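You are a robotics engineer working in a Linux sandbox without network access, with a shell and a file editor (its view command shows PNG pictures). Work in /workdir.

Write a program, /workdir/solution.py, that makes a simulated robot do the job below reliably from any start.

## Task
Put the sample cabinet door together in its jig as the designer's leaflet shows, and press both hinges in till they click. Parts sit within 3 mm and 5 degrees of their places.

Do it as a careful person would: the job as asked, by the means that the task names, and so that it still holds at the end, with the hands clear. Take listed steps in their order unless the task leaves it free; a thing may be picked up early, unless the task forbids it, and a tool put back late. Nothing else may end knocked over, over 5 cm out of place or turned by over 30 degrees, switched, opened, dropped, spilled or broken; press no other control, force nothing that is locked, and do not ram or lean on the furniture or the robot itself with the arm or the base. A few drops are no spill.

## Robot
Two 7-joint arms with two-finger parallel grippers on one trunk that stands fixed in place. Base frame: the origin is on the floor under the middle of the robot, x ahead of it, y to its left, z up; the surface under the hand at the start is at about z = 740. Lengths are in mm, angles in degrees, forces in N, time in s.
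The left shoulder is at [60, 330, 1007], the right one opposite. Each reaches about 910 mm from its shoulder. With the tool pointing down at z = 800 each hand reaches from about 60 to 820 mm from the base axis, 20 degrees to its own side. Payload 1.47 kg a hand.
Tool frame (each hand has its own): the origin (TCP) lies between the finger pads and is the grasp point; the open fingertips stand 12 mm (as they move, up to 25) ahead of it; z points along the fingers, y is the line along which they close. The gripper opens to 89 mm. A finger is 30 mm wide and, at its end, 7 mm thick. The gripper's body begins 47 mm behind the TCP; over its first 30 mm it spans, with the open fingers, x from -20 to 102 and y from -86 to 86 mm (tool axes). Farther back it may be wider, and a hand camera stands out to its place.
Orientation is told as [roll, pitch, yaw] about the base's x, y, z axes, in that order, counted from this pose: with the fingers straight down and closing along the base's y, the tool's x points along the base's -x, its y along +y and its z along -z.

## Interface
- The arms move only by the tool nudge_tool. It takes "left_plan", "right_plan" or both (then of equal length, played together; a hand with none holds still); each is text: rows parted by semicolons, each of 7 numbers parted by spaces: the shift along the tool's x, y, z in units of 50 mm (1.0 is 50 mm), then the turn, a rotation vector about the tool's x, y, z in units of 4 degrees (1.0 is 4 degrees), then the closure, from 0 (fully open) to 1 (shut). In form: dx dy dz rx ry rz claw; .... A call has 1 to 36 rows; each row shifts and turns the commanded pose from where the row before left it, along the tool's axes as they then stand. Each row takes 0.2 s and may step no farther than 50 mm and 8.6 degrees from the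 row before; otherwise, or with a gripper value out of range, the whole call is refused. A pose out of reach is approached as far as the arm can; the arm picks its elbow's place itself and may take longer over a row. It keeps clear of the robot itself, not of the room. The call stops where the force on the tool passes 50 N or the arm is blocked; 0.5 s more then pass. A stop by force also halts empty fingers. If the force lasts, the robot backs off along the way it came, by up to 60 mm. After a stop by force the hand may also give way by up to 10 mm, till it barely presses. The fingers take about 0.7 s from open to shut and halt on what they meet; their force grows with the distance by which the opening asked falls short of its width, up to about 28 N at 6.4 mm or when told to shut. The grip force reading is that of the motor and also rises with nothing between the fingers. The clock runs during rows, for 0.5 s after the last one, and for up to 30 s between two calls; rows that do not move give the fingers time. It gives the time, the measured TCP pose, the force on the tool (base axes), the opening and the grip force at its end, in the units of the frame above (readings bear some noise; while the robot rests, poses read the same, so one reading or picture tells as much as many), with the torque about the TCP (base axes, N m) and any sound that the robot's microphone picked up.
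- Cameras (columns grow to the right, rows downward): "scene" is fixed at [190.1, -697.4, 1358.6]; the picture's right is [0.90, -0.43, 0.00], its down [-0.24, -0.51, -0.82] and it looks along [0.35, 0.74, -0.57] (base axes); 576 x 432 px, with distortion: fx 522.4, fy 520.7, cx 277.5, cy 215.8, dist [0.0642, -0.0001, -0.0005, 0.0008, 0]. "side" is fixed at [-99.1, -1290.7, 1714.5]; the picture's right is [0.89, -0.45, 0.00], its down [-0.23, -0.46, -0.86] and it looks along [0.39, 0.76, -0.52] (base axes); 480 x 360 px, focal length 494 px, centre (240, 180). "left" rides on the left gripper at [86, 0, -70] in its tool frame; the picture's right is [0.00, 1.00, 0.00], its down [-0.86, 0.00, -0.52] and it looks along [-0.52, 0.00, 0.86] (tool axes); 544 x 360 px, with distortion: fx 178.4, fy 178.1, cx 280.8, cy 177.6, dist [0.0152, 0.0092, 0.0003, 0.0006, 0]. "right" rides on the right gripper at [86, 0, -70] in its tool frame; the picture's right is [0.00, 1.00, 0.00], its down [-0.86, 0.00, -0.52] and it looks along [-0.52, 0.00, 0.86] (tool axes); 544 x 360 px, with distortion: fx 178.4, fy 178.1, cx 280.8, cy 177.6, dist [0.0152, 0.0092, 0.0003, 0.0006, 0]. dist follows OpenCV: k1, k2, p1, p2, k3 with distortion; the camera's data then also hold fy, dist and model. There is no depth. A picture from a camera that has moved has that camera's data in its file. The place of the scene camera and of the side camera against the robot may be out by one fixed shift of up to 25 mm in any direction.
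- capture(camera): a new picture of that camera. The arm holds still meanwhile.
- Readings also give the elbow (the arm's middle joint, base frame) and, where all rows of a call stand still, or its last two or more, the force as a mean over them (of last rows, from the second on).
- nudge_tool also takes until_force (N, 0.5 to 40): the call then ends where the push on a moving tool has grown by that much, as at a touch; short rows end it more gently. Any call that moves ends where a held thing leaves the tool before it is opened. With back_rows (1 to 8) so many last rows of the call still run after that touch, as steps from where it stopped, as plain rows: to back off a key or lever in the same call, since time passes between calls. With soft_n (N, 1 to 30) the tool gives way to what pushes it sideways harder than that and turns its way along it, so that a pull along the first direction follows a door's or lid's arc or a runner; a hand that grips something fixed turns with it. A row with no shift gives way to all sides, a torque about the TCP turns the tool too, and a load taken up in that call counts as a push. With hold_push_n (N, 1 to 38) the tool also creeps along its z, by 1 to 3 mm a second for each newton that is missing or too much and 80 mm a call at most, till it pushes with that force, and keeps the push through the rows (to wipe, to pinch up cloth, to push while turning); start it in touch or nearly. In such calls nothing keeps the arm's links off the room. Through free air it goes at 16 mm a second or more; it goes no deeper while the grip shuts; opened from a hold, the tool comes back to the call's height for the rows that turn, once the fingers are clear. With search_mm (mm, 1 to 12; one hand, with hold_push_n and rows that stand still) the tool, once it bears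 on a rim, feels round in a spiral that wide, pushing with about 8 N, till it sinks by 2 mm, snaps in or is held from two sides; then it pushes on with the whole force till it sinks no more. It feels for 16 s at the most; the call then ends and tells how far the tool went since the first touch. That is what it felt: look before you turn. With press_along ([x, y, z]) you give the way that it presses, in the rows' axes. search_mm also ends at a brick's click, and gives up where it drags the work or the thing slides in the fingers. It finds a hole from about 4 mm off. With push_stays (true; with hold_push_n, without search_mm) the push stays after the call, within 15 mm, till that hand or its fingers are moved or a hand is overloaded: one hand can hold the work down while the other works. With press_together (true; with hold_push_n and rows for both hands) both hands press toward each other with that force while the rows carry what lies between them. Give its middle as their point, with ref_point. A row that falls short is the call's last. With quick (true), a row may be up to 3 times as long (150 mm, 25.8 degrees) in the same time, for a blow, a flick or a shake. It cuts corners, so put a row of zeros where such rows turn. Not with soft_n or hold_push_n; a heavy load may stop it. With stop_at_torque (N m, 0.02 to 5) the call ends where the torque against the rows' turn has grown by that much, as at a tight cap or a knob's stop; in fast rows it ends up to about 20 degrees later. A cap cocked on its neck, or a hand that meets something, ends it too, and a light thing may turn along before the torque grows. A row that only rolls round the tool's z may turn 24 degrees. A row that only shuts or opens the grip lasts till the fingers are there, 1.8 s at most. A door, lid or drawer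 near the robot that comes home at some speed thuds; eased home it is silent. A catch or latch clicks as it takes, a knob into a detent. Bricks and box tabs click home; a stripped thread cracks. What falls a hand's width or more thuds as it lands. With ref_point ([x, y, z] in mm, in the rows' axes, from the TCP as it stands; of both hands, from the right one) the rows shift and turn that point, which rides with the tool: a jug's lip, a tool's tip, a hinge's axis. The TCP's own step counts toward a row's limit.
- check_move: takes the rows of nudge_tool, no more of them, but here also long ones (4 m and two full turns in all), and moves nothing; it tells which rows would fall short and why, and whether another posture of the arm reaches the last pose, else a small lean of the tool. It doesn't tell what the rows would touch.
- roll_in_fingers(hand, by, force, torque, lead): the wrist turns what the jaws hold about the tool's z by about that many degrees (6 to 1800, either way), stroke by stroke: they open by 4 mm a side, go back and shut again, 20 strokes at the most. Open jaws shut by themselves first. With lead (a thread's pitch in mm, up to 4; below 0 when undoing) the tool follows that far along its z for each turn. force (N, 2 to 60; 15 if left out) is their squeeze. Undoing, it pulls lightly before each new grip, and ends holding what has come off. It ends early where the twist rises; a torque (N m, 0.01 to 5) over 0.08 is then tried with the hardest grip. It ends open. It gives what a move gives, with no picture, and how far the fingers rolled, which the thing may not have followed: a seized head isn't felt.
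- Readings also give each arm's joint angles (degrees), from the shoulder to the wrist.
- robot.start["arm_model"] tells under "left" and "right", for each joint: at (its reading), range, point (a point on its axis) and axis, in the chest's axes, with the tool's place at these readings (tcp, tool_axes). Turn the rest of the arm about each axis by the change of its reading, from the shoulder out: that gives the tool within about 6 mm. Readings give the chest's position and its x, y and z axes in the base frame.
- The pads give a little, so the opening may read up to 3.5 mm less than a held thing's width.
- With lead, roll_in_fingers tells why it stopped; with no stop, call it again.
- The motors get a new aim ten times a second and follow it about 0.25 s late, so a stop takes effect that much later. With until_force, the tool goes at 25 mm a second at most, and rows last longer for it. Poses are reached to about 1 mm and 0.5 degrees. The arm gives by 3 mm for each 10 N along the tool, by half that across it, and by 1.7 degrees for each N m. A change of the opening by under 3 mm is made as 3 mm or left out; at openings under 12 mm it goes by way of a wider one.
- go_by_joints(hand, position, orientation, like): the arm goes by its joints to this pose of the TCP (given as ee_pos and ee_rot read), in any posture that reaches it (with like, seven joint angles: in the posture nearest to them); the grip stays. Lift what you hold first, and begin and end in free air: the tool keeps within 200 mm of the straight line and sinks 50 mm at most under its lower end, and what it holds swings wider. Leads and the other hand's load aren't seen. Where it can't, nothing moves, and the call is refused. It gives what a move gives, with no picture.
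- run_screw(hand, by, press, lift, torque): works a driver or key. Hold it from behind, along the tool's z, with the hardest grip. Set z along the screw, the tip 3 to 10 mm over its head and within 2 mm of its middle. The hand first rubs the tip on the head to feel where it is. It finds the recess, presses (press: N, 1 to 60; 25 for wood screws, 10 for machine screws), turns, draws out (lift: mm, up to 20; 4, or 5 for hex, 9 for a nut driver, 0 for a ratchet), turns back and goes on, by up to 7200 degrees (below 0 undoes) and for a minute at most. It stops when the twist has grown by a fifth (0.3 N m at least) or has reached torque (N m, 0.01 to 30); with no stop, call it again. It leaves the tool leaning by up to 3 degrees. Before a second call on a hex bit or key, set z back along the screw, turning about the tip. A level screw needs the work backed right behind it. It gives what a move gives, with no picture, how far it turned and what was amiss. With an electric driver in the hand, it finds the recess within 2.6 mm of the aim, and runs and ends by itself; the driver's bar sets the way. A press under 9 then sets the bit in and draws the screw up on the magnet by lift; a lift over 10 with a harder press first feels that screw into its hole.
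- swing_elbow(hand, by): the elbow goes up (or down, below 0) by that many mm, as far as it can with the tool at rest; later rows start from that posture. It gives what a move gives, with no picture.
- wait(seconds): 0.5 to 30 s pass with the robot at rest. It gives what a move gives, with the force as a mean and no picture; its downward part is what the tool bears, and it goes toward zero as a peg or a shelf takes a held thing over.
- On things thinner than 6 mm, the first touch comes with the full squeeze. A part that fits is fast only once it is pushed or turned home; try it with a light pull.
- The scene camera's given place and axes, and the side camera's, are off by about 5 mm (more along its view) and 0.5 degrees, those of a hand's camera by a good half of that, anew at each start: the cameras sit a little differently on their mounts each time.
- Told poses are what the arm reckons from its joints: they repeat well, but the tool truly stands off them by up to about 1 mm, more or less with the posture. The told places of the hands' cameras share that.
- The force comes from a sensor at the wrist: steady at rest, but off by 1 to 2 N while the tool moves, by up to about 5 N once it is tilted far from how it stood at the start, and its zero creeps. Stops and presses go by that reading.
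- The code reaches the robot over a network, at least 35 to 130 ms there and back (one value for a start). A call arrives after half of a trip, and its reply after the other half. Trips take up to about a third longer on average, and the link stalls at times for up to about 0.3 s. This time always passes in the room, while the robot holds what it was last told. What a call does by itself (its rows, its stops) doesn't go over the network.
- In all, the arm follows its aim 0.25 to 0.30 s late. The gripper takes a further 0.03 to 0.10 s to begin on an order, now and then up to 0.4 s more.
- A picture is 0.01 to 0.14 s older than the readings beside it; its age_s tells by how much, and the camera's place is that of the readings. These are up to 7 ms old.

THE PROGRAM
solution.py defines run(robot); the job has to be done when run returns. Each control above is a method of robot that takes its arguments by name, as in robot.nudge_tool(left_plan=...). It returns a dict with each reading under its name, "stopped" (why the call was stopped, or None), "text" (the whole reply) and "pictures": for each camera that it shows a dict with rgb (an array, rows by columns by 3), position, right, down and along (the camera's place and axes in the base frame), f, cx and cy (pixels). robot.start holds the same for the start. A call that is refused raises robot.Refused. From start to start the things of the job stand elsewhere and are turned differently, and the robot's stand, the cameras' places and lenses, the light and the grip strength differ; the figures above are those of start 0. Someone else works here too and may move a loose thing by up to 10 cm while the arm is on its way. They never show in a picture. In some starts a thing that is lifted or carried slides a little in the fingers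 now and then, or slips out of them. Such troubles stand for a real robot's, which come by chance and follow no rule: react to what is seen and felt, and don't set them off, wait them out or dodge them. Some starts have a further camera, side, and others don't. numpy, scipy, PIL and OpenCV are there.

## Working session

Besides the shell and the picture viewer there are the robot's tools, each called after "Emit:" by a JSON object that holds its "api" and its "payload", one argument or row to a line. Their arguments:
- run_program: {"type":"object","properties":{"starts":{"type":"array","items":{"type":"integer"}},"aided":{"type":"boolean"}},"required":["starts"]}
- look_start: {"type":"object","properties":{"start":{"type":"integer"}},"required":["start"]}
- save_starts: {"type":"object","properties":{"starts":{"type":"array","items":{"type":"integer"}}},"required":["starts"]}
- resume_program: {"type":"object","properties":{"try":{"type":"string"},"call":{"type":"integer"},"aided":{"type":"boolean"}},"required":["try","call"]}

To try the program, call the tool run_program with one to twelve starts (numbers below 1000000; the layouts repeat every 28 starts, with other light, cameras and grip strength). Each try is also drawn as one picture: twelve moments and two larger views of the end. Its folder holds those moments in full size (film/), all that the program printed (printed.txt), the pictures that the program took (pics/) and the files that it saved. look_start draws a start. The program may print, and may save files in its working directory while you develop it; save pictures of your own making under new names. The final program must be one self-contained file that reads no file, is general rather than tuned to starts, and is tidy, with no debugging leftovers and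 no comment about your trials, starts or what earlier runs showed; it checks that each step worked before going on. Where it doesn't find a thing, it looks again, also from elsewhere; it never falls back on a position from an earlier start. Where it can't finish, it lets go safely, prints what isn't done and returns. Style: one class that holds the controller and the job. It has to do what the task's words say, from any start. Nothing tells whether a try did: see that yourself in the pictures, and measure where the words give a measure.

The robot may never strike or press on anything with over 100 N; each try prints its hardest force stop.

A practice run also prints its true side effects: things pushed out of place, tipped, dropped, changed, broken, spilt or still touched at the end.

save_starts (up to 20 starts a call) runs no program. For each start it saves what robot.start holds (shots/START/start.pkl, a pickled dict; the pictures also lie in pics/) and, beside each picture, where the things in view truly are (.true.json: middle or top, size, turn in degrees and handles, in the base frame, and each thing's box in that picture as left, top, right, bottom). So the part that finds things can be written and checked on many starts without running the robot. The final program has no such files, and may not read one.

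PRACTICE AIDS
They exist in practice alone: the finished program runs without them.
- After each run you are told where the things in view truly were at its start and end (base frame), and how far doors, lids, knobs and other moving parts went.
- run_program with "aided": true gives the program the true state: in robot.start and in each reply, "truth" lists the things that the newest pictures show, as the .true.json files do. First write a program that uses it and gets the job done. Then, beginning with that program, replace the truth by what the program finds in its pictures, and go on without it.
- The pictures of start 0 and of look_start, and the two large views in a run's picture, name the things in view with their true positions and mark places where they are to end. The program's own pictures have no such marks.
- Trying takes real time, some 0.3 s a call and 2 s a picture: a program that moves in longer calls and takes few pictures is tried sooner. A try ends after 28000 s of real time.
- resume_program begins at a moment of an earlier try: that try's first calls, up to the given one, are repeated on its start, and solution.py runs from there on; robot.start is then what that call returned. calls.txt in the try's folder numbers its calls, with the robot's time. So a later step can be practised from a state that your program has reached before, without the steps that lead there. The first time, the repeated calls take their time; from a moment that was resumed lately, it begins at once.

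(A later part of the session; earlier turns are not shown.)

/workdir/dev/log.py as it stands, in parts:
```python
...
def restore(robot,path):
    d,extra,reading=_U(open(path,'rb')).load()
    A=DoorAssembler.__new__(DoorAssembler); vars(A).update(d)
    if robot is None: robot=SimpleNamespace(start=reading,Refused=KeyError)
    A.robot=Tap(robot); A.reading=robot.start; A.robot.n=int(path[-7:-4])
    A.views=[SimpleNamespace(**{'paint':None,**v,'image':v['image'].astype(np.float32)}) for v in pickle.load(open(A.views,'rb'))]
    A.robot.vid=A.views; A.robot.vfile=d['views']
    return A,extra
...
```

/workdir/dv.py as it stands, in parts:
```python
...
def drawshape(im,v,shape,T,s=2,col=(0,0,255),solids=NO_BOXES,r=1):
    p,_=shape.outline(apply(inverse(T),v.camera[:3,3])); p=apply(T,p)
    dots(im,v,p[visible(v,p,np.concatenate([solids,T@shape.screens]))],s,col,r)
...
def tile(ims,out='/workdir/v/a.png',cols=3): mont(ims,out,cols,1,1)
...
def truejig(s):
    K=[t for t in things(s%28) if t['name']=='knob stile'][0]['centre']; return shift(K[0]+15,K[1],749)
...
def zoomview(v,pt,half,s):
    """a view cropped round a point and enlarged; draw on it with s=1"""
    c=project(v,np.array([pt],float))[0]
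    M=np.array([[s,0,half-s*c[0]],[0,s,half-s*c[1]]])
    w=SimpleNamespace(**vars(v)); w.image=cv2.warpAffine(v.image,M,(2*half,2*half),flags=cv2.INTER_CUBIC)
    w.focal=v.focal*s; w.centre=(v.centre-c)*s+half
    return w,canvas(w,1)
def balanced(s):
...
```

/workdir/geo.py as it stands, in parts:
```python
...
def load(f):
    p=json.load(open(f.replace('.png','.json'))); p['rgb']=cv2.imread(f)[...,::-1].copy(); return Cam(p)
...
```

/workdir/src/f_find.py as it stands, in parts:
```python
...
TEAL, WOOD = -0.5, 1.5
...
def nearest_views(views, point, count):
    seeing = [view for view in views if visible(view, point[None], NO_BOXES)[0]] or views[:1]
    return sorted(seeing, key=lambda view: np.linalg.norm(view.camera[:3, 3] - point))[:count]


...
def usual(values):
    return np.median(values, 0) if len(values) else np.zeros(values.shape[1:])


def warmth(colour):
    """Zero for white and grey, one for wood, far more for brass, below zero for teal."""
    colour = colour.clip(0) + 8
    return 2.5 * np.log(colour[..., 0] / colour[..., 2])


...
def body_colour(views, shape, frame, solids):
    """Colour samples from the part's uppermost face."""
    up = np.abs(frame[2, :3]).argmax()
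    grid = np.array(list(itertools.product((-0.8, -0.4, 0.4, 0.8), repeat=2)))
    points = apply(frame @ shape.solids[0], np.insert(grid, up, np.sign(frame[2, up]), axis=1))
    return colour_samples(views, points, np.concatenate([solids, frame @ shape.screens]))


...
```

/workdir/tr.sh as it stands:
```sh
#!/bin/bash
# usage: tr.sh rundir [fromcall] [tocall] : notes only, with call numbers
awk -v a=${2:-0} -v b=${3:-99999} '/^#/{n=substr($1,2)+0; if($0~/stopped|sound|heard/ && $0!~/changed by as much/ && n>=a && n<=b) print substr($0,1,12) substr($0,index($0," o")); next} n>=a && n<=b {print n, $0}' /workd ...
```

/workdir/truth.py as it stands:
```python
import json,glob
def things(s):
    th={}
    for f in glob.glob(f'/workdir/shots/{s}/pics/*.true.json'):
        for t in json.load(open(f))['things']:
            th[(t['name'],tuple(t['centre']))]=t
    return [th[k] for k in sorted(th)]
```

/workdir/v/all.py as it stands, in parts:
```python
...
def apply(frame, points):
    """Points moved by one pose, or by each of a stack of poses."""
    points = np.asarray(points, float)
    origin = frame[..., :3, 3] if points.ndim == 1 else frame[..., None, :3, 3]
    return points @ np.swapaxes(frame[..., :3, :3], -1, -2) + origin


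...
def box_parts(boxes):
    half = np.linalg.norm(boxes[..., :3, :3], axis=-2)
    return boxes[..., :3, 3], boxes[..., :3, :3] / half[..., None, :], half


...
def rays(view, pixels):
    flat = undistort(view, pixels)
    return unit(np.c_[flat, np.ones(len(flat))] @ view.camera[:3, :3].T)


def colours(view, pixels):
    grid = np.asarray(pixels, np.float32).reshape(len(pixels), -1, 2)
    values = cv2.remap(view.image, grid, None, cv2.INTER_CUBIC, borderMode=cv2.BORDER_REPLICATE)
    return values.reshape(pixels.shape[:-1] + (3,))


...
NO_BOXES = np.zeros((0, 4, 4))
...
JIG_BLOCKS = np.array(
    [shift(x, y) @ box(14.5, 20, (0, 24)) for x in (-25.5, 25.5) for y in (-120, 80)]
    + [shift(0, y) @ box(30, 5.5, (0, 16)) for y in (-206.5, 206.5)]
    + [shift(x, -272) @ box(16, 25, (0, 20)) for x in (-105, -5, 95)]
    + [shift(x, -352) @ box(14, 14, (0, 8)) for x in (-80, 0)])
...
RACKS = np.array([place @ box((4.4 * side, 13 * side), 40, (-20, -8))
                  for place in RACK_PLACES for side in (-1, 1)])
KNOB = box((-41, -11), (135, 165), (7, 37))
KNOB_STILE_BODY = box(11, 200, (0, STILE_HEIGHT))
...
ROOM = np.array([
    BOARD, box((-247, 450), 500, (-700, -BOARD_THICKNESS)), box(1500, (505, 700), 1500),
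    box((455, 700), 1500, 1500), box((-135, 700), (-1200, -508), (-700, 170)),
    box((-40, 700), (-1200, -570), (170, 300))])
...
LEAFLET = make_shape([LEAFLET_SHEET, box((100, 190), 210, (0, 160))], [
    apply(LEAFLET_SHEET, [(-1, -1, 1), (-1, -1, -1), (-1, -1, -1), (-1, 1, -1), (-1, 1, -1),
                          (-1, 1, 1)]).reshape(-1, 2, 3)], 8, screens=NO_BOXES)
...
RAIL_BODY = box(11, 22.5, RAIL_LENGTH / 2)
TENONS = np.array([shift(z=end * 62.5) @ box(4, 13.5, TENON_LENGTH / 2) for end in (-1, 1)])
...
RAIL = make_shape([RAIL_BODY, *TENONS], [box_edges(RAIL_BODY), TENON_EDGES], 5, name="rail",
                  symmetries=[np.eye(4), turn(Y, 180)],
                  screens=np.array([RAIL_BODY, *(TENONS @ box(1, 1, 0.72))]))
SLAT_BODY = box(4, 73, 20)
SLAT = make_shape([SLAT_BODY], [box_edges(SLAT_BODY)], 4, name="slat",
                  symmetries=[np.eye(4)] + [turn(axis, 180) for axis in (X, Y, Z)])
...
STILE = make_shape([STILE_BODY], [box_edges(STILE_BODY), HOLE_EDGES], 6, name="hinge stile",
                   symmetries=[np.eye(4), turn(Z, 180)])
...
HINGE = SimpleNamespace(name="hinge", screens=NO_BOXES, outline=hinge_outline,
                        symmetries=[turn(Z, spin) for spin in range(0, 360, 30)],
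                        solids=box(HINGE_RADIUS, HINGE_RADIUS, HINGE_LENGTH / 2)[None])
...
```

```bash
cd /workdir && sed -n '/^#225 /,/^#238 /p' runs/023_start30/trace.txt | cut -c1-220; echo; sed -n '/^#148 /,/^#156 /p' runs/023_start34/trace.txt | cut -c1-220; echo;  sed -n '/^#850 /,/^#860 /p' runs/023_start38/trace.txt | cut -c1-220; echo;  sed -n '/^#548 /,/^#562 /p' runs/023_start39/trace.txt | cut -c1-220; grep -h "left the tool" runs/02[0-2]*/trace.txt | cut -c1-200
```

```text
#225 t412/535 nudge left  p[330.7, 259.4, 1159.6] F[0.6, 0.3, -0.6] M[-0.04, 0.09, 0.0] o56.7
#226 t415/537 go_by left  p[570.9, 220.8, 1079.9] F[0.9, 0.4, -0.5] M[-0.06, 0.12, -0.01] o56.7 [  6   5   7  93   0  78 -43] dq 3
#227 t418/539 go_by left  p[730.9, 140.6, 856.8] F[0.6, 0.6, -0.8] M[-0.08, 0.06, 0.01] o56.7 [  19   46   -1   70   -7   57 -137] dq 2
#228 capture left
   > pick 40.00 0.91 [-0.31 -0.48  0.47] -0.03
#229 t420/541 nudge left {'until_force': 6} p[736.9, 143.7, 818.4] F[0.5, 0.4, -0.1] M[-0.06, 0.07, 0.01] o56.7
#230 capture left
   > pick 0 0.93 [-0.22 -0.45  0.35] -0.03
#231 t423/543 nudge left {'until_force': 6} p[743.0, 147.1, 778.2] F[0.6, 0.3, -0.5] M[-0.04, 0.08, 0.01] o56.7
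#232 t425/545 nudge left  p[743.1, 147.0, 778.6] F[0.6, 0.3, -0.6] M[-0.04, 0.09, 0.01] o45.1
#233 t428/549 nudge left {'until_force': 12} p[742.9, 146.6, 838.7] F[0.6, 0.3, -1.5] M[-0.04, 0.07, 0.01] o45.1
#234 t432/553 go_by left  p[748.0, 118.6, 991.0] F[0.5, 0.2, -1.4] M[-0.02, 0.02, 0.01] o44.8 [ 24  34  -1  76 -30  50   4] dq 2
#235 t434/556 go_by left  p[703.6, -8.4, 936.8] F[-0.3, -1.0, -1.6] M[0.08, -0.12, 0.08] o0.0 [ 38  40   0  80 -64  53  63] dq 4 heard: thud stopped (left hand): the held thing left the tool; the commanded pose is now th
   > left inf
#236 t435/557 nudge left  p[705.3, -4.6, 938.2] F[0.8, 0.3, -0.9] M[0.0, -0.02, 0.04] o57.5
#237 t437/558 nudge left  p[670.8, -20.8, 967.2] F[1.0, 0.4, -0.8] M[-0.02, 0.0, 0.03] o57.5
   > SETBACK
#238 t438/558 nudge left  p[670.7, -20.9, 966.8] F[0.8, 0.4, -0.9] M[-0.02, -0.03, 0.02] o88.3

#148 capture left
   > pick 40.00 0.98 [ 1.19 -0.52 -1.64] 0.44
#149 t227/306 nudge left {'until_force': 6} p[704.6, 342.9, 832.1] F[-0.1, 0.3, 1.1] M[-0.11, -0.02, 0.0] o19.7
#150 capture left
   > pick 0 0.88 [ 0.21 -0.94 -1.65] -0.08
#151 t230/308 nudge left {'until_force': 6} p[704.7, 356.7, 794.6] F[0.4, 0.1, 1.0] M[-0.06, 0.04, 0.02] o19.7
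#152 t231/309 nudge left  p[704.6, 356.7, 794.5] F[0.1, 0.3, 1.2] M[-0.09, 0.0, 0.01] o7.9
#153 t234/312 nudge left {'until_force': 12} p[704.4, 357.0, 848.4] F[0.0, 0.4, 1.5] M[-0.11, -0.02, -0.01] o0.0 stopped in row 12 (left hand): the held thing left the tool; the commanded pose is now the measured one
   > left inf
#154 t235/313 nudge left  p[704.4, 357.0, 848.5] F[0.0, 0.3, 1.0] M[-0.07, -0.02, 0.0] o19.9
#155 t236/314 nudge left  p[703.9, 340.7, 893.3] F[-0.1, 0.3, 0.8] M[-0.1, -0.03, 0.0] o19.9
   > SETBACK
#156 t238/315 nudge left  p[703.8, 340.8, 893.2] F[-0.1, 0.4, 1.0] M[-0.09, -0.03, 0.0] o88.8

#850 t1301/1775 nudge left {'until_force': 10.0} p[514.5, -100.2, 953.4] F[-0.1, 0.4, 6.0] M[0.18, 0.09, -0.05] o8.1
   > feel 79.24 83.44 [-0.9  0.6  5.4] [-1.68 -0.49] False
#851 t1302/1777 nudge left {'until_force': 10.0} p[513.8, -100.0, 953.3] F[0.6, 0.0, 6.2] M[0.07, 0.09, -0.08] o8.1
   > feel 79.24 83.38 [-0.2  0.2  5.6] [-1.99 -0.49] False
#852 t1303/1779 nudge left  p[512.6, -99.3, 955.1] F[0.5, -0.1, 0.5] M[0.03, 0.05, -0.07] o8.1
#853 capture left
   > grip1 0.52 [-0.04  3.18 -0.07 -0.06  0.01 -0.05] T[-0.5 -1.8 -0. ] tilt 0/0
#854 t1305/1781 nudge left {'until_force': 10.0} p[510.5, -96.2, 955.4] F[0.7, -0.3, 1.0] M[0.05, 0.07, -0.08] o8.1
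#855 t1306/1783 nudge left {'until_force': 10.0} p[510.9, -96.6, 953.4] F[0.6, -1.0, 4.2] M[0.13, 0.03, -0.07] o8.1
   > feel 81.38 83.47 [-0.2 -0.8  3.6] [-1.99 -0.49] False
#856 t1307/1785 nudge left {'until_force': 10.0} p[511.2, -96.7, 953.4] F[0.5, 0.1, 5.4] M[0.32, 0.05, -0.07] o8.1
   > feel 81.38 83.47 [-0.3  0.3  4.8] [-1.99 -0.77] False
   > left 83.47
#857 t1308/1787 nudge left  p[482.1, -96.6, 979.0] F[0.5, -0.4, 0.5] M[0.07, 0.05, -0.07] o8.1
#858 t1310/1789 go_by left  p[568.0, -58.0, 1101.6] F[1.1, -0.3, 0.8] M[0.06, 0.15, -0.1] o0.0 [ 33  12   2  91  13  52 124] dq 3 heard: thud stopped (left hand): the held thing left the tool; the commanded pose is now t
#859 t1312/1790 nudge left  p[568.8, -56.6, 1102.5] F[0.9, -0.2, 0.8] M[0.04, 0.13, -0.09] o20.0
#860 t1314/1791 nudge left  p[556.4, -37.5, 1145.1] F[0.9, -0.3, 0.9] M[0.06, 0.12, -0.08] o20.0

#548 t987/1293 nudge left  p[615.3, -146.0, 831.6] F[0.5, -0.1, -0.2] M[0.0, 0.06, -0.04] o20.2
#549 t989/1295 nudge left  p[615.6, -135.9, 886.6] F[0.5, -0.2, -0.3] M[0.01, 0.06, -0.04] o20.2
#550 capture left
   > seated 0.87
== checkpoint 550 ['the teal slat of row 1']
   > early slat None None
   > early slat None None
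   > plan left slat the teal slat of row 1 12.28 [2.5  0.04 9.74] 75 40.00 [-0.87  0.5   0.   18.77 12.34  0.  ] [2. 2.]
#551 t1020/1386 nudge left  p[615.4, -136.1, 886.3] F[0.3, -0.2, -0.1] M[0.01, 0.03, -0.04] o51.8
#552 t1022/1388 go_by left  p[771.2, 161.5, 1077.3] F[0.6, -0.2, -0.1] M[0.01, 0.04, -0.04] o51.8 [ 12  30  -7  73  39  51 -70] dq 1
#553 t1024/1389 go_by left  p[699.9, 247.9, 932.9] F[0.0, 0.5, 0.0] M[-0.07, -0.02, -0.02] o51.8 [ 11  28  -6  87  10  55 -69] dq 1
#554 t1025/1389 go_by left  p[610.2, 351.9, 848.1] F[-0.4, 0.4, -0.9] M[0.01, -0.06, -0.02] o51.8 [ 11  28  -7 101 -19  60 -69] dq 1
#555 capture left
   > pick 40.00 0.95 [-0.75  0.01 -1.54] -0.05
#556 t1028/1392 nudge left {'until_force': 6} p[606.8, 366.5, 808.8] F[-0.3, 0.6, -0.7] M[-0.05, -0.06, -0.02] o51.8
#557 capture left
   > pick 0 0.94 [-0.48  0.33 -1.46] 0.05
#558 t1031/1395 nudge left {'until_force': 6} p[603.2, 379.5, 772.4] F[-0.4, 0.5, -0.7] M[-0.03, -0.07, -0.02] o51.8
#559 t1033/1396 nudge left  p[603.3, 379.4, 772.4] F[-0.5, 0.6, -0.8] M[-0.04, -0.08, -0.03] o40.0
#560 t1036/1400 nudge left {'until_force': 12} p[603.0, 379.0, 831.8] F[-0.7, 0.6, -0.8] M[-0.04, -0.1, -0.04] o20.2 stopped in row 13 (left hand): the held thing left the tool; the commanded pose is now the measured one
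   > left inf
#561 t1037/1401 nudge left  p[603.0, 378.9, 831.8] F[-0.5, 0.6, -0.9] M[-0.03, -0.08, -0.03] o52.6
#562 t1039/1402 nudge left  p[606.5, 362.9, 877.0] F[-0.3, 0.6, -0.9] M[-0.03, -0.05, -0.01] o52.6
#324 t503/509 go_by left  p[426.2, 265.1, 991.3] F[-0.6, 0.1, -0.2] M[-0.02, -0.08, 0.03] o0.0 [  9  -6  -1 118   4  84  17] dq 98 heard: thud stopped (left hand): the held thing left the tool; the co
#54 t127/183 go_by right  p[675.1, -103.0, 846.5] F[0.0, 0.3, -2.5] M[-0.02, -0.05, -0.06] o27.3 [ 17  44   4  73  -2  63 -79] dq 94 stopped (right hand): the held thing left the tool; the commanded p
#178 t290/360 nudge left {'until_force': 12} p[600.5, 357.7, 855.4] F[0.7, 0.4, 1.5] M[-0.13, 0.11, 0.03] o0.0 stopped in row 12 (left hand): the held thing left the tool; the commanded pose is now th
```

```bash
cd /workdir && W=200 ./tr.sh 023_start36 234 520 | grep -v "in seat\|checkpoint\|jig moved\|stock \[" | head -90
```

```text
234 stocked 12 25s
239 examine 1 0.92 [1.54 -1.17]
239 plan right rail the left end rail 4.70 [2.45 1.47 0.78] 0 45.00 [0.94 -0. -0.34 -18.41 -0. -18.74] [1.54 -1.17]
243 pick 40.00 0.91 [0.04 -0.43 0.39] -0.15
245 pick 0 0.95 [0.16 0.01 0.41] -0.13
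252 grip1 0.87 [1.95 0.07 -0.64 -0.03 -0.2 -0.02] T[-0.3 0.5 0.2] tilt 1/1
252 sight 0.99 193 [-0.96 -0.65 -0.2 ] 0.01
254 grip1 0.87 [-0.19 -0.03 -0.03 -0.03 0.19 -0. ] T[0.7 -0.4 0.2] tilt 0/0
254 sight 0.98 362 [-0.95 -0.6 -0.1 ] -0.01
256 feel 16.00 15.88 [-0.3 -0.1 0. ] [0. 0.] False
257 feel 13.70 12.88 [-0.1 0.1 0.1] [0. 0.] False
258 feel 11.40 10.38 [-0.1 0. 0.1] [0. 0.] False
259 feel 8 7.58 [-0.2 0.1 0.1] [0. 0.] False
260 feel 5.70 4.98 [-0.2 0. 0. ] [0. 0.] False
261 feel 3.40 2.98 [-0.1 0. 0. ] [0. 0.] False
262 feel 1.10 0.78 [-0.1 0.1 0. ] [0. 0.] False
263 feel -1.20 0.31 [-0.4 -0.2 3. ] [0. 0.] False
263 left 0.31
266 seated 0.72
266 plan right rail the middle rail 5.24 [3.02 1.55 0.67] 0 45.00 [0.77 -0. -0.64 -19.74 -0. -11.7 ] [0. 2.94]
271 pick 40.00 0.92 [0.67 0.19 0.74] -0.17
273 pick 0 0.85 [0.79 0.02 0.75] -0.16
280 grip1 0.69 [0.24 -0.14 -0.58 0.16 -0.37 0.13] T[0.8 0.1 0.9] tilt 0/0
280 sight 0.98 278 [-0.9 -0.56 -0.19] -0.05
282 grip1 0.61 [-0.91 0.2 -13.3 -0.1 1.41 0.02] T[1. -0.2 13.5] tilt 0/1
287 grip2 0.69 [0.44 0.36 -0.5 -0.01 0.05 0.07] T[-0.3 -0.5 0.7] tilt 0/0
287 sight 0.97 579 [-0.82 -0.54 -0.12] -0.01
289 feel 16.00 16.12 [0.3 -0.2 0.2] [0. 0.] False
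290 feel 13.70 13.35 [0.7 -0.3 0. ] [0. 0.] False
291 feel 11.40 11.75 [1.7 -0.3 -0.1] [0. 0.] False
292 feel 8 8.85 [1. 0. 0.] [0.59 0. ] False
293 feel 5.70 6.82 [0.4 0.5 0. ] [0.94 0. ] False
294 feel 3.40 3.92 [-0.1 0. -0.1] [0.94 0. ] False
295 feel 1.10 1.02 [0.4 0.1 -0.2] [0.94 0. ] False
296 feel -1.20 -0.21 [1.3 0.8 0.7] [0.94 0. ] False
297 feel -3.50 -0.41 [-0.7 -1. 3.9] [1.4 0.28] False
297 left -0.41
300 seated 0.67
300 plan right rail the right end rail 6.72 [2.66 2.84 1.23] 0 22.00 [-0. -0.87 -0.5 -0. 25.81 -32.05] [0. -3.6]
308 pick 40.00 0.46 [1.35 -0.62 0.21] -0.04
310 pick 0 0.43 [1.39 -0.64 0.33] 0.07
310 left inf
310 SETBACK
343 stocked 12 9s
343 plan right rail the right end rail 9.03 [2.62 3.84 2.57] 0 22.00 [-0. -0.94 -0.34 -0. 27.65 -27.09] [0. -7.61]
350 pick 40.00 0.47 [0.16 -1.23 0.85] -0.22
352 pick 0 0.43 [0.36 -0.92 0.73] -0.11
352 left inf
352 SETBACK
385 stocked 12 21s
385 early rail 10.17 10.17
385 plan right rail the right end rail 10.17 [3.55 5.51 1.11] 0 22.00 [-0. -0.77 -0.64 -0. 31.5 -28.47] [0. -11.43]
394 pick 40.00 0.44 [0.88 -0.91 0.45] -0.20
394 left inf
394 SETBACK
429 stocked 12 17s
429 early rail 11.79 11.79
429 plan right rail the right end rail 11.79 [2.5 6.71 2.58] 0 22.00 [-0. -0.94 -0.34 -0. 23.55 -36.01] [0. -15.32]
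436 pick 40.00 0.43 [0.21 -0.36 -0.1 ] -2.70
436 left inf
436 SETBACK
469 stocked 12 14s
469 early rail 13.16 13.16
469 plan right rail the right end rail 13.16 [3.55 8.5 1.11] 0 22.00 [-0. -0.77 -0.64 -0. 31.5 -28.47] [0. -19.21]
478 pick 40.00 0.46 [0.93 -1.32 0.21] 0.01
480 pick 0 0.39 [1.28 -0.68 0.39] -0.20
480 left inf
480 SETBACK
515 stocked 12 39s
515 early rail 14.75 14.75
515 plan right rail the right end rail 14.75 [2.62 9.56 2.57] 0 22.00 [-0. -0.94 -0.34 -0. 27.65 -27.09] [0. -22.73]
```

```bash
cd /workdir && python3 -c "
import pickle
for t in pickle.load(open('runs/023_start34/true497.pkl','rb')): print(t)
" | cut -c1-260; ls runs/023_start*/st*.pkl | wc -l; df -h /workdir | tail -1; du -sh runs; cat mont.py
```

```text
{'name': 'end rail', 'centre': [565.0, 197.0, 847.0], 'size': [45.0, 22.0, 143.0], 'yaw': -90.0, 'tilt': 180, 'foot_top_z': [776.0, 919.0]}
{'name': 'middle rail', 'centre': [565.0, 20.0, 847.0], 'size': [45.0, 22.0, 143.0], 'yaw': 90.0, 'tilt': 0, 'foot_top_z': [776.0, 919.0]}
{'name': 'end rail', 'centre': [565.0, -158.0, 847.0], 'size': [45.0, 22.0, 143.0], 'yaw': 89.0, 'tilt': 0, 'foot_top_z': [776.0, 919.0]}
{'name': 'beadboard slat', 'centre': [435.0, 330.0, 769.0], 'size': [146.0, 8.0, 40.0], 'yaw': -90.0, 'tilt': 0, 'foot_top_z': [749.0, 789.0]}
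{'name': 'beadboard slat', 'centre': [565.0, 108.0, 806.0], 'size': [146.0, 8.0, 40.0], 'yaw': -90.0, 'tilt': 0, 'foot_top_z': [786.0, 826.0]}
{'name': 'beadboard slat', 'centre': [565.0, 109.0, 846.0], 'size': [146.0, 8.0, 40.0], 'yaw': -90.0, 'tilt': 0, 'foot_top_z': [826.0, 866.0]}
{'name': 'beadboard slat', 'centre': [514.0, 148.0, 769.0], 'size': [146.0, 8.0, 40.0], 'yaw': -96.0, 'tilt': 0, 'foot_top_z': [749.0, 789.0]}
{'name': 'beadboard slat', 'centre': [565.0, -68.0, 806.0], 'size': [146.0, 8.0, 40.0], 'yaw': -90.0, 'tilt': 0, 'foot_top_z': [786.0, 826.0]}
{'name': 'beadboard slat', 'centre': [582.0, -38.0, 784.0], 'size': [146.0, 8.0, 40.0], 'yaw': -93.0, 'tilt': 19, 'foot_top_z': [748.0, 820.0]}
{'name': 'hinge stile', 'centre': [445.0, 20.0, 771.0], 'size': [400.0, 22.0, 45.0], 'yaw': -89.0, 'tilt': 0, 'foot_top_z': [749.0, 794.0]}
{'name': 'barrel hinge', 'centre': [721.0, -315.0, 756.0], 'size': [14.0, 14.0, 32.0], 'yaw': -112.0, 'tilt': 90, 'foot_top_z': [748.0, 764.0]}
{'name': 'barrel hinge', 'centre': [643.0, -381.0, 747.0], 'size': [14.0, 14.0, 32.0], 'yaw': -94.0, 'tilt': 90, 'foot_top_z': [737.0, 757.0]}
114
/dev/vda        252G  6.3G   75G   8% /
4.8G	runs
import cv2,numpy as np,sys
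def mont(files,out,cols=2,scale=1.6,gamma=0.75):
    ims=[]
    for f in files:
        im=cv2.imread(f) if isinstance(f,str) else f
        im=cv2.resize(im,None,fx=scale,fy=scale,interpolation=cv2.INTER_CUBIC)
        im=(255*(im/255.)**gamma).astype(np.uint8)
        if isinstance(f,str): cv2.putText(im,f.split('/')[-1][:-4],(5,18),0,0.6,(0,255,255),2)
        ims.append(im)
    H=max(i.shape[0] for i in ims); W=max(i.shape[1] for i in ims)
    rows=(len(ims)+cols-1)//cols
    M=np.zeros((rows*H,cols*W,3),np.uint8)
    for i,im in enumerate(ims): M[i//cols*H:i//cols*H+im.shape[0],i%cols*W:i%cols*W+im.shape[1]]=im
    cv2.imwrite(out,M)
if __name__=='__main__':
    mont(sys.argv[3:],'/workdir/v/a.png',int(sys.argv[1]),float(sys.argv[2]))
```

```bash
cd /workdir && cat > t9.py <<'E'
exec(open('dv.py').read())
import sys
SH={'rail':RAIL,'slat':SLAT,'barrel':HINGE,'hinge stile':STILE}
def shape_of(t): return next(v for k,v in SH.items() if k in t['name'])
def load(run,n):
    d=glob.glob(f'/workdir/runs/{run}')[0]
    A,_=restore(None,f'{d}/st{n:03d}.pkl'); T=pickle.load(open(f'{d}/true{n:03d}.pkl','rb'))
    U=[]
    for t in T:
        if all(u['name']!=t['name'] or np.linalg.norm(np.subtract(u['centre'],t['centre']))>6 for u in U): U.append(t)
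    A.note=lambda *a,**k:None
    return A,U
def around(A,pt,n=6,half=200,s=None,draw=()):
    ims=[]
    for v in nearest_views(A.views,np.array(pt,float),n):
        d=np.linalg.norm(v.camera[:3,3]-pt); w,im=zoomview(v,pt,half,s or half/(110*v.focal[0]/d))
        for sh,T in draw: drawshape(im,w,sh,T,1,r=0)
        ims.append(im)
    return ims
if __name__=='__main__':
  for d in sorted(glob.glob('runs/023*')):
    last=None
    for f in sorted(glob.glob(d+'/st*.pkl'),key=lambda f:int(f.split('/st')[-1][:-4])):
        n=int(f.split('/st')[-1][:-4]); T=pickle.load(open(f'{d}/true{n:03d}.pkl','rb'))
        J=truejig(int(d.split('start')[1]))
        key=sorted({(t['name'][-4:],*(np.subtract(t['centre'],J[:3,3])).astype(int),t['yaw'],t['tilt']) for t in T if 'slat' in t['name'] and not (t['tilt'] in(0,1,180,179) and abs(abs(t['yaw'])-90)<2)})
        k2=[tuple(np.round(np.array(k[1:4])/10)) for k in key]
        if k2!=last and key: print(d[5:],n,[k[1:] for k in key])
        last=k2
E
python3 t9.py
```

```text
023_start33 379 [(-2, 90, 70, -91.0, 11)]
023_start34 444 [(-51, 128, 20, -96.0, 0)]
023_start34 497 [(-51, 128, 20, -96.0, 0), (17, -58, 35, -93.0, 19)]
023_start37 229 [(89, 35, 4, -90.0, 90)]
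023_start37 431 [(-10, 303, 32, -82.0, 0), (89, 35, 4, -90.0, 90)]
023_start38 354 [(-43, -65, 36, -81.0, 167)]
023_start38 409 [(-62, -67, 20, -81.0, 180)]
023_start38 558 [(-86, -70, 4, -88.0, 90), (-62, -62, 10, 92.0, 110)]
023_start38 771 [(-86, -70, 4, -88.0, 90), (-62, -62, 10, 92.0, 110), (53, 12, 20, -106.0, 0)]
023_start38 901 [(-86, -70, 4, -88.0, 90), (-62, -62, 10, 92.0, 110), (110, -41, 4, -83.0, 90)]
023_start38 1061 [(-86, -70, 4, -88.0, 90), (-62, -62, 10, 92.0, 110), (147, -60, 4, 107.0, 90)]
023_start38 1113 [(-86, -70, 4, -88.0, 90), (-62, -62, 10, 92.0, 110), (145, -61, 4, 109.0, 90)]
023_start39 354 [(-10, 393, 8, 97.0, 91)]
023_start39 412 [(-98, 309, 12, -90.0, 64), (-74, 310, 20, -90.0, 9), (-10, 393, 8, 97.0, 91)]
023_start39 518 [(-98, 309, 12, -90.0, 64), (-74, 310, 20, -90.0, 9), (-51, 1, 17, -101.0, 90), (-10, 393, 8, 97.0, 91)]
023_start39 605 [(-98, 309, 12, -90.0, 64), (-74, 310, 20, -90.0, 9), (-51, 1, 17, -101.0, 90), (-32, 395, 8, 118.0, 95)]
023_start39 673 [(-98, 309, 12, -90.0, 64), (-75, 309, 20, -90.0, 2), (-51, 1, 17, -101.0, 90), (-32, 393, 8, 118.0, 95)]
023_start39 1105 [(-98, 309, 12, -90.0, 64), (-75, 309, 20, -90.0, 3), (-32, 393, 8, 118.0, 95)]
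```

```bash
cd /workdir && cat > t7.py <<'E'
exec(open('t9.py').read().split("if __name__")[0])
ims=[]
for run,n,p in (('023_start34',497,(17,-58,35)),('023_start37',431,(-10,303,32)),('023_start38',558,(-70,-65,10)),('023_start39',354,(-10,393,8))):
    A,T=load(run,n); ims+=around(A,apply(A.jig,p),4,170)
tile(ims,cols=4)
E
python3 t7.py
```

```text
(no output)
```

View /workdir/v/a.png

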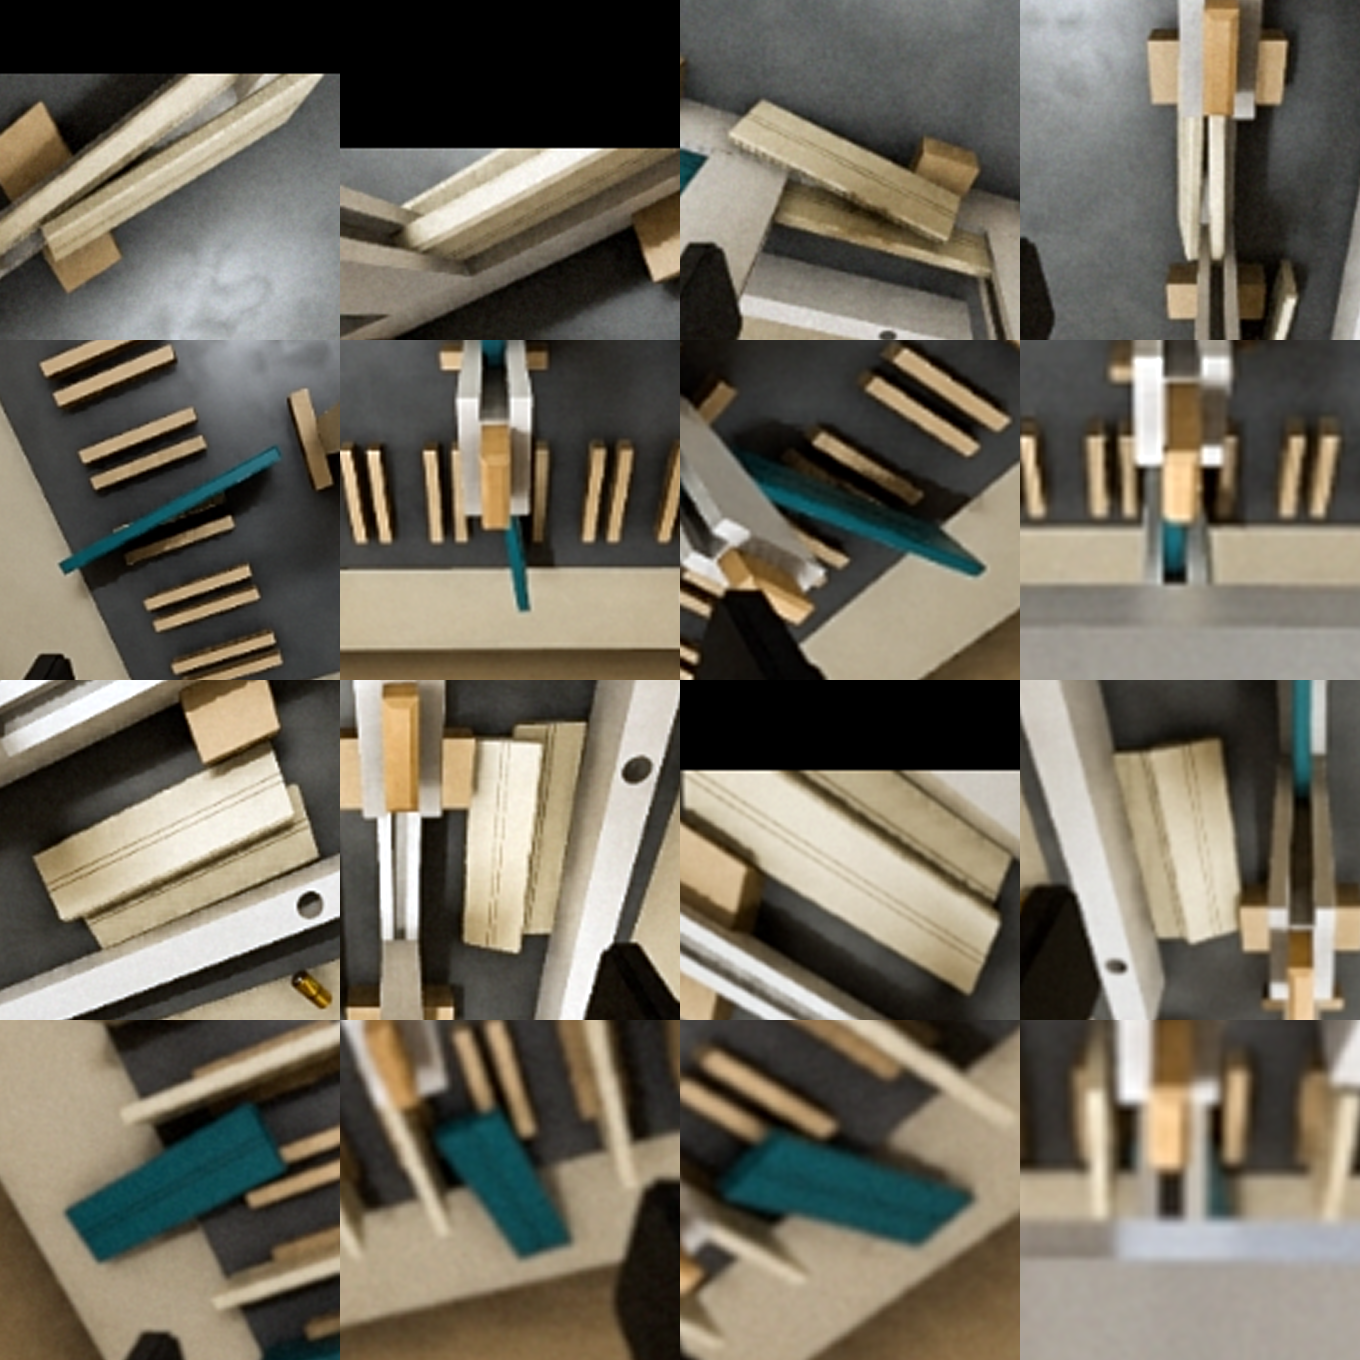

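```bash
cd /workdir && cat > t7.py <<'E'
exec(open('dv.py').read())
SH={'rail':RAIL,'slat':SLAT,'hinge':HINGE,'hinge stile':STILE}
def first_hits(eye,ways,boxes):
    depth=np.full(len(ways),2000.,np.float32); idx=np.full(len(ways),-1)
    for i,(c,a,h) in enumerate(zip(*box_parts(boxes))):
        w=(a.T@ways.T).astype(np.float32); w[np.abs(w)<1e-9]=1e-9
        mid=-((eye-c)@a)[:,None].astype(np.float32)/w; sp=h[:,None].astype(np.float32)/np.abs(w)
        en,le=(mid-sp).max(0),(mid+sp).min(0)
        m=(en<le)&(en>0)&(en<depth); depth[m]=en[m]; idx[m]=i
    return depth,idx
D={}
for s in range(28):
    V,J,C=balanced(s); L,P=pickle.load(open(f'v/parts{s}.pkl','rb'))
    B=[(J@ROOM[0],'board'),(J@ROOM[1],'table')]+[(b,'room') for b in J@ROOM[2:]]+[(J@KNOB_STILE_BODY,'white'),(J@KNOB,'knob')]+[(b,'wood') for b in J@JIG_BLOCKS]+[(b,'rack') for b in J@RACKS]+[(b,'leaf') for b in L@LEAFLET.solids]
    for n,r,t in P:
        if n=='slat': B.append((r@SLAT_BODY,'teal' if usual(warmth(body_colour(V,SLAT,r,NO_BOXES)))<TEAL else 'cream'))
        elif n=='rail': B+=[(r@RAIL_BODY,'rail')]+[(b,'tenon') for b in r@TENONS]
        else: B.append((r@SH[n].solids[0],n))
    for v in V:
        px=np.stack(np.meshgrid(np.arange(1,544,3),np.arange(1,360,3)),-1); ways=rays(v,px.reshape(-1,2))
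        names=[b[1] for b in B]+['grip']*len(v.gripper)
        d,i=first_hits(v.camera[:3,3],ways,np.concatenate([[b[0] for b in B],v.gripper])); i=i.reshape(px.shape[:2]).astype(np.int16)
        inner=cv2.erode(i,np.ones((3,3)))==cv2.dilate(i,np.ones((3,3)))
        im=cv2.blur(v.image,(2,2))[px[...,1],px[...,0]]
        for k in np.unique(i[inner]):
            if k>=0: D.setdefault(names[k],{}).setdefault(s,[]).append(im[inner&(i==k)&(d.reshape(i.shape)<450)])
D={k:{s:np.concatenate(x) for s,x in d.items()} for k,d in D.items()}
pickle.dump(D,open('v/colours.pkl','wb'))
E
time python3 t7.py; cat > t10.py <<'E'
import pickle,numpy as np,cv2
np.set_printoptions(suppress=True,precision=2,linewidth=170)
D=pickle.load(open('v/colours.pkl','rb'))
def F(c):
    l=np.log(c.clip(0)+8); return np.stack([l[:,1],l[:,0]-l[:,2],l[:,1]-(l[:,0]+l[:,2])/2],1)
R=np.random.default_rng(0); im=np.full((500,1400,3),255,np.uint8)
cols={'board':(0,0,0),'table':(160,160,160),'wood':(0,100,255),'rack':(0,0,200),'cream':(0,200,0),'rail':(255,0,0),'hinge stile':(255,100,100),'hinge':(255,0,255),'tenon':(0,200,255),'teal':(128,128,0)}
for k,d in D.items():
    a=np.concatenate([x[R.integers(len(x),size=300)] for x in d.values() if len(x)]); f=F(a)
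    med=np.array([np.median(F(x),0) for x in d.values() if len(x)>20])
    print('%-12s'%k,np.percentile(f,5,0),np.median(f,0),np.percentile(f,95,0),'between',med.std(0))
    if k in cols:
        for q in f[::4]:
            cv2.circle(im,(int(250+q[1]*400),int(500-(q[0]-2.8)*165)),1,cols[k],-1)
            cv2.circle(im,(int(900+q[1]*400),int(400-q[2]*1300)),1,cols[k],-1)
cv2.imwrite('v/a.png',im)
E
python3 t10.py
```

```text
board        [ 3.79 -0.04 -0.01] [4.47 0.03 0.01] [4.96 0.13 0.03] between [0.07 0.03 0.01]
table        [4.77 0.11 0.02] [5.07 0.21 0.04] [5.22 0.34 0.07] between [0.04 0.03 0.01]
room         [ 4.31  0.03 -0.  ] [4.84 0.21 0.03] [5.21 0.64 0.11] between [0.06 0.03 0.01]
white        [ 4.17 -0.01 -0.01] [5.   0.07 0.  ] [5.37 0.26 0.03] between [0.05 0.02 0.  ]
knob         [ 2.44  0.08 -0.03] [3.65 0.4  0.03] [4.66 0.83 0.13] between [0.13 0.05 0.01]
wood         [3.5  0.27 0.02] [5.02 0.41 0.05] [5.19 0.91 0.16] between [0.04 0.05 0.01]
leaf         [ 4.46  0.01 -0.  ] [5.17 0.06 0.01] [5.28 0.27 0.07] between [0.02 0.01 0.  ]
hinge stile  [ 4.49  0.   -0.01] [5.06 0.09 0.01] [5.34 0.24 0.03] between [0.05 0.02 0.  ]
teal         [ 3.12 -1.33  0.16] [ 3.74 -0.76  0.39] [ 4.55 -0.04  0.6 ] between [0.1  0.07 0.02]
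cream        [4.16 0.12 0.02] [4.72 0.38 0.07] [5.28 0.59 0.13] between [0.08 0.04 0.01]
rail         [ 4.48 -0.03 -0.01] [5.31 0.   0.  ] [5.4  0.18 0.02] between [0.06 0.02 0.  ]
grip         [ 2.33 -0.01 -0.04] [4.51 0.17 0.01] [5.23 0.56 0.09] between [0.48 0.05 0.01]
tenon        [4.6  0.35 0.03] [5.04 0.54 0.07] [5.2  0.89 0.16] between [0.09 0.1  0.02]
rack         [3.59 0.54 0.08] [4.04 0.76 0.13] [4.65 1.04 0.21] between [0.12 0.06 0.02]
hinge        [3.73 0.37 0.07] [4.53 1.71 0.53] [5.29 2.52 0.89] between [0.16 0.26 0.1 ]
real	0m8.623s
user	0m8.394s
sys	0m0.500s
```

View /workdir/v/a.png

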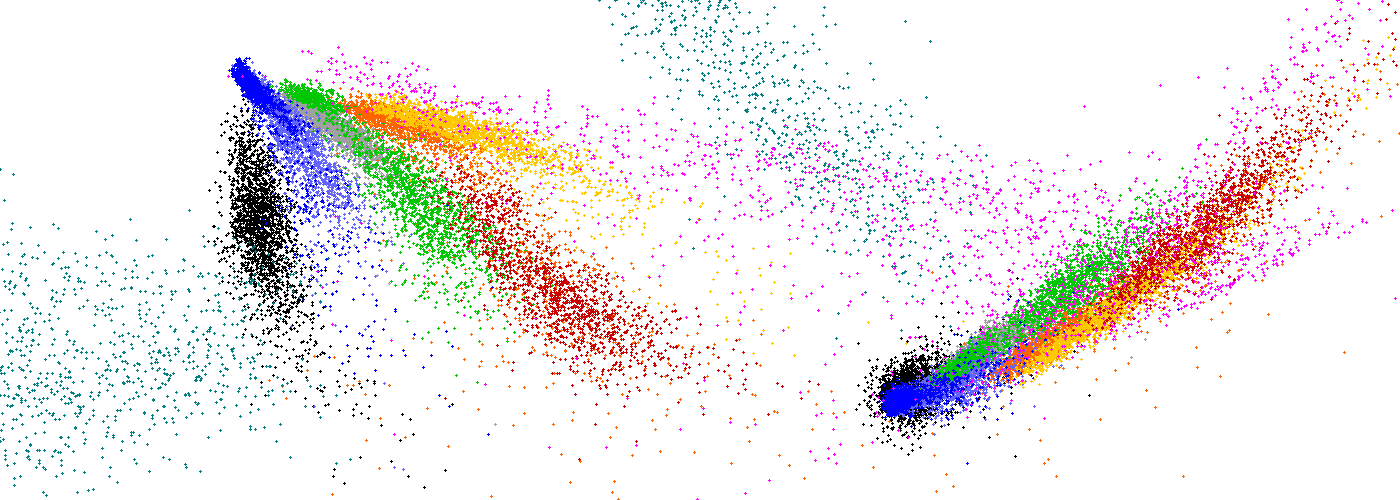

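```bash
cd /workdir && cp -r src /tmp/src_023 && cat > t10.py <<'E'
import pickle,numpy as np,cv2
np.set_printoptions(suppress=True,precision=3,linewidth=170)
D=pickle.load(open('v/colours.pkl','rb'))
def F(c):
    r,g,b=np.log(c.clip(0)+8).T; w=r-b
    return np.stack([g,w-0.27*(5.35-g),g-(r+b)/2-0.15*w],1)
R=np.random.default_rng(0); S={}
for k,d in D.items():
    S[k]=np.concatenate([x[R.integers(len(x),size=300)] for x in d.values() if len(x)])
G={'board':['board'],'table':['table'],'white':['white','rail','hinge stile'],'wood':['wood','rack','tenon'],'cream':['cream'],'teal':['teal'],'brass':['hinge']}
M={}
for k,g in G.items():
    f=F(np.concatenate([S[x] for x in g])); lo,hi=np.percentile(f,[7,93],axis=0); M[k]=((lo+hi)/2,(hi-lo)/3); print(k,*M[k])
for k in S:
    f=F(S[k]); d=np.array([(((f-m)/s)**2).sum(1) for m,s in M.values()]); like=np.exp(-0.5*(d-d.min(0)))
    print('%-12s'%k,dict(zip(M,like.mean(1).round(2).tolist())))
E
python3 t10.py
```

```text
board [ 4.411 -0.213  0.002] [0.335 0.071 0.013]
table [5.015 0.134 0.007] [0.132 0.045 0.008]
white [ 4.906 -0.016 -0.006] [0.308 0.041 0.008]
wood [4.442 0.425 0.011] [0.48  0.121 0.022]
cream [4.744 0.204 0.021] [0.347 0.071 0.014]
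teal [ 3.844 -1.106  0.481] [0.444 0.386 0.195]
brass [4.523 1.284 0.253] [0.466 0.608 0.159]
board        {'board': 0.93, 'table': 0.0, 'white': 0.07, 'wood': 0.0, 'cream': 0.0, 'teal': 0.06, 'brass': 0.08}
table        {'board': 0.0, 'table': 0.8, 'white': 0.08, 'wood': 0.09, 'cream': 0.53, 'teal': 0.0, 'brass': 0.09}
room         {'board': 0.02, 'table': 0.12, 'white': 0.48, 'wood': 0.4, 'cream': 0.11, 'teal': 0.0, 'brass': 0.2}
white        {'board': 0.16, 'table': 0.02, 'white': 0.84, 'wood': 0.01, 'cream': 0.02, 'teal': 0.02, 'brass': 0.13}
knob         {'board': 0.14, 'table': 0.0, 'white': 0.08, 'wood': 0.24, 'cream': 0.02, 'teal': 0.36, 'brass': 0.47}
wood         {'board': 0.0, 'table': 0.01, 'white': 0.0, 'wood': 0.93, 'cream': 0.16, 'teal': 0.02, 'brass': 0.31}
leaf         {'board': 0.02, 'table': 0.09, 'white': 0.86, 'wood': 0.03, 'cream': 0.1, 'teal': 0.02, 'brass': 0.13}
hinge stile  {'board': 0.04, 'table': 0.05, 'white': 0.92, 'wood': 0.02, 'cream': 0.04, 'teal': 0.0, 'brass': 0.13}
teal         {'board': 0.0, 'table': 0.0, 'white': 0.0, 'wood': 0.0, 'cream': 0.0, 'teal': 0.99, 'brass': 0.03}
cream        {'board': 0.0, 'table': 0.31, 'white': 0.02, 'wood': 0.35, 'cream': 0.76, 'teal': 0.0, 'brass': 0.2}
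rail         {'board': 0.05, 'table': 0.01, 'white': 0.95, 'wood': 0.0, 'cream': 0.01, 'teal': 0.0, 'brass': 0.07}
grip         {'board': 0.12, 'table': 0.04, 'white': 0.38, 'wood': 0.07, 'cream': 0.05, 'teal': 0.42, 'brass': 0.16}
tenon        {'board': 0.0, 'table': 0.0, 'white': 0.0, 'wood': 0.93, 'cream': 0.01, 'teal': 0.0, 'brass': 0.38}
rack         {'board': 0.0, 'table': 0.0, 'white': 0.0, 'wood': 0.92, 'cream': 0.03, 'teal': 0.0, 'brass': 0.29}
hinge        {'board': 0.0, 'table': 0.0, 'white': 0.0, 'wood': 0.13, 'cream': 0.03, 'teal': 0.0, 'brass': 0.91}
```

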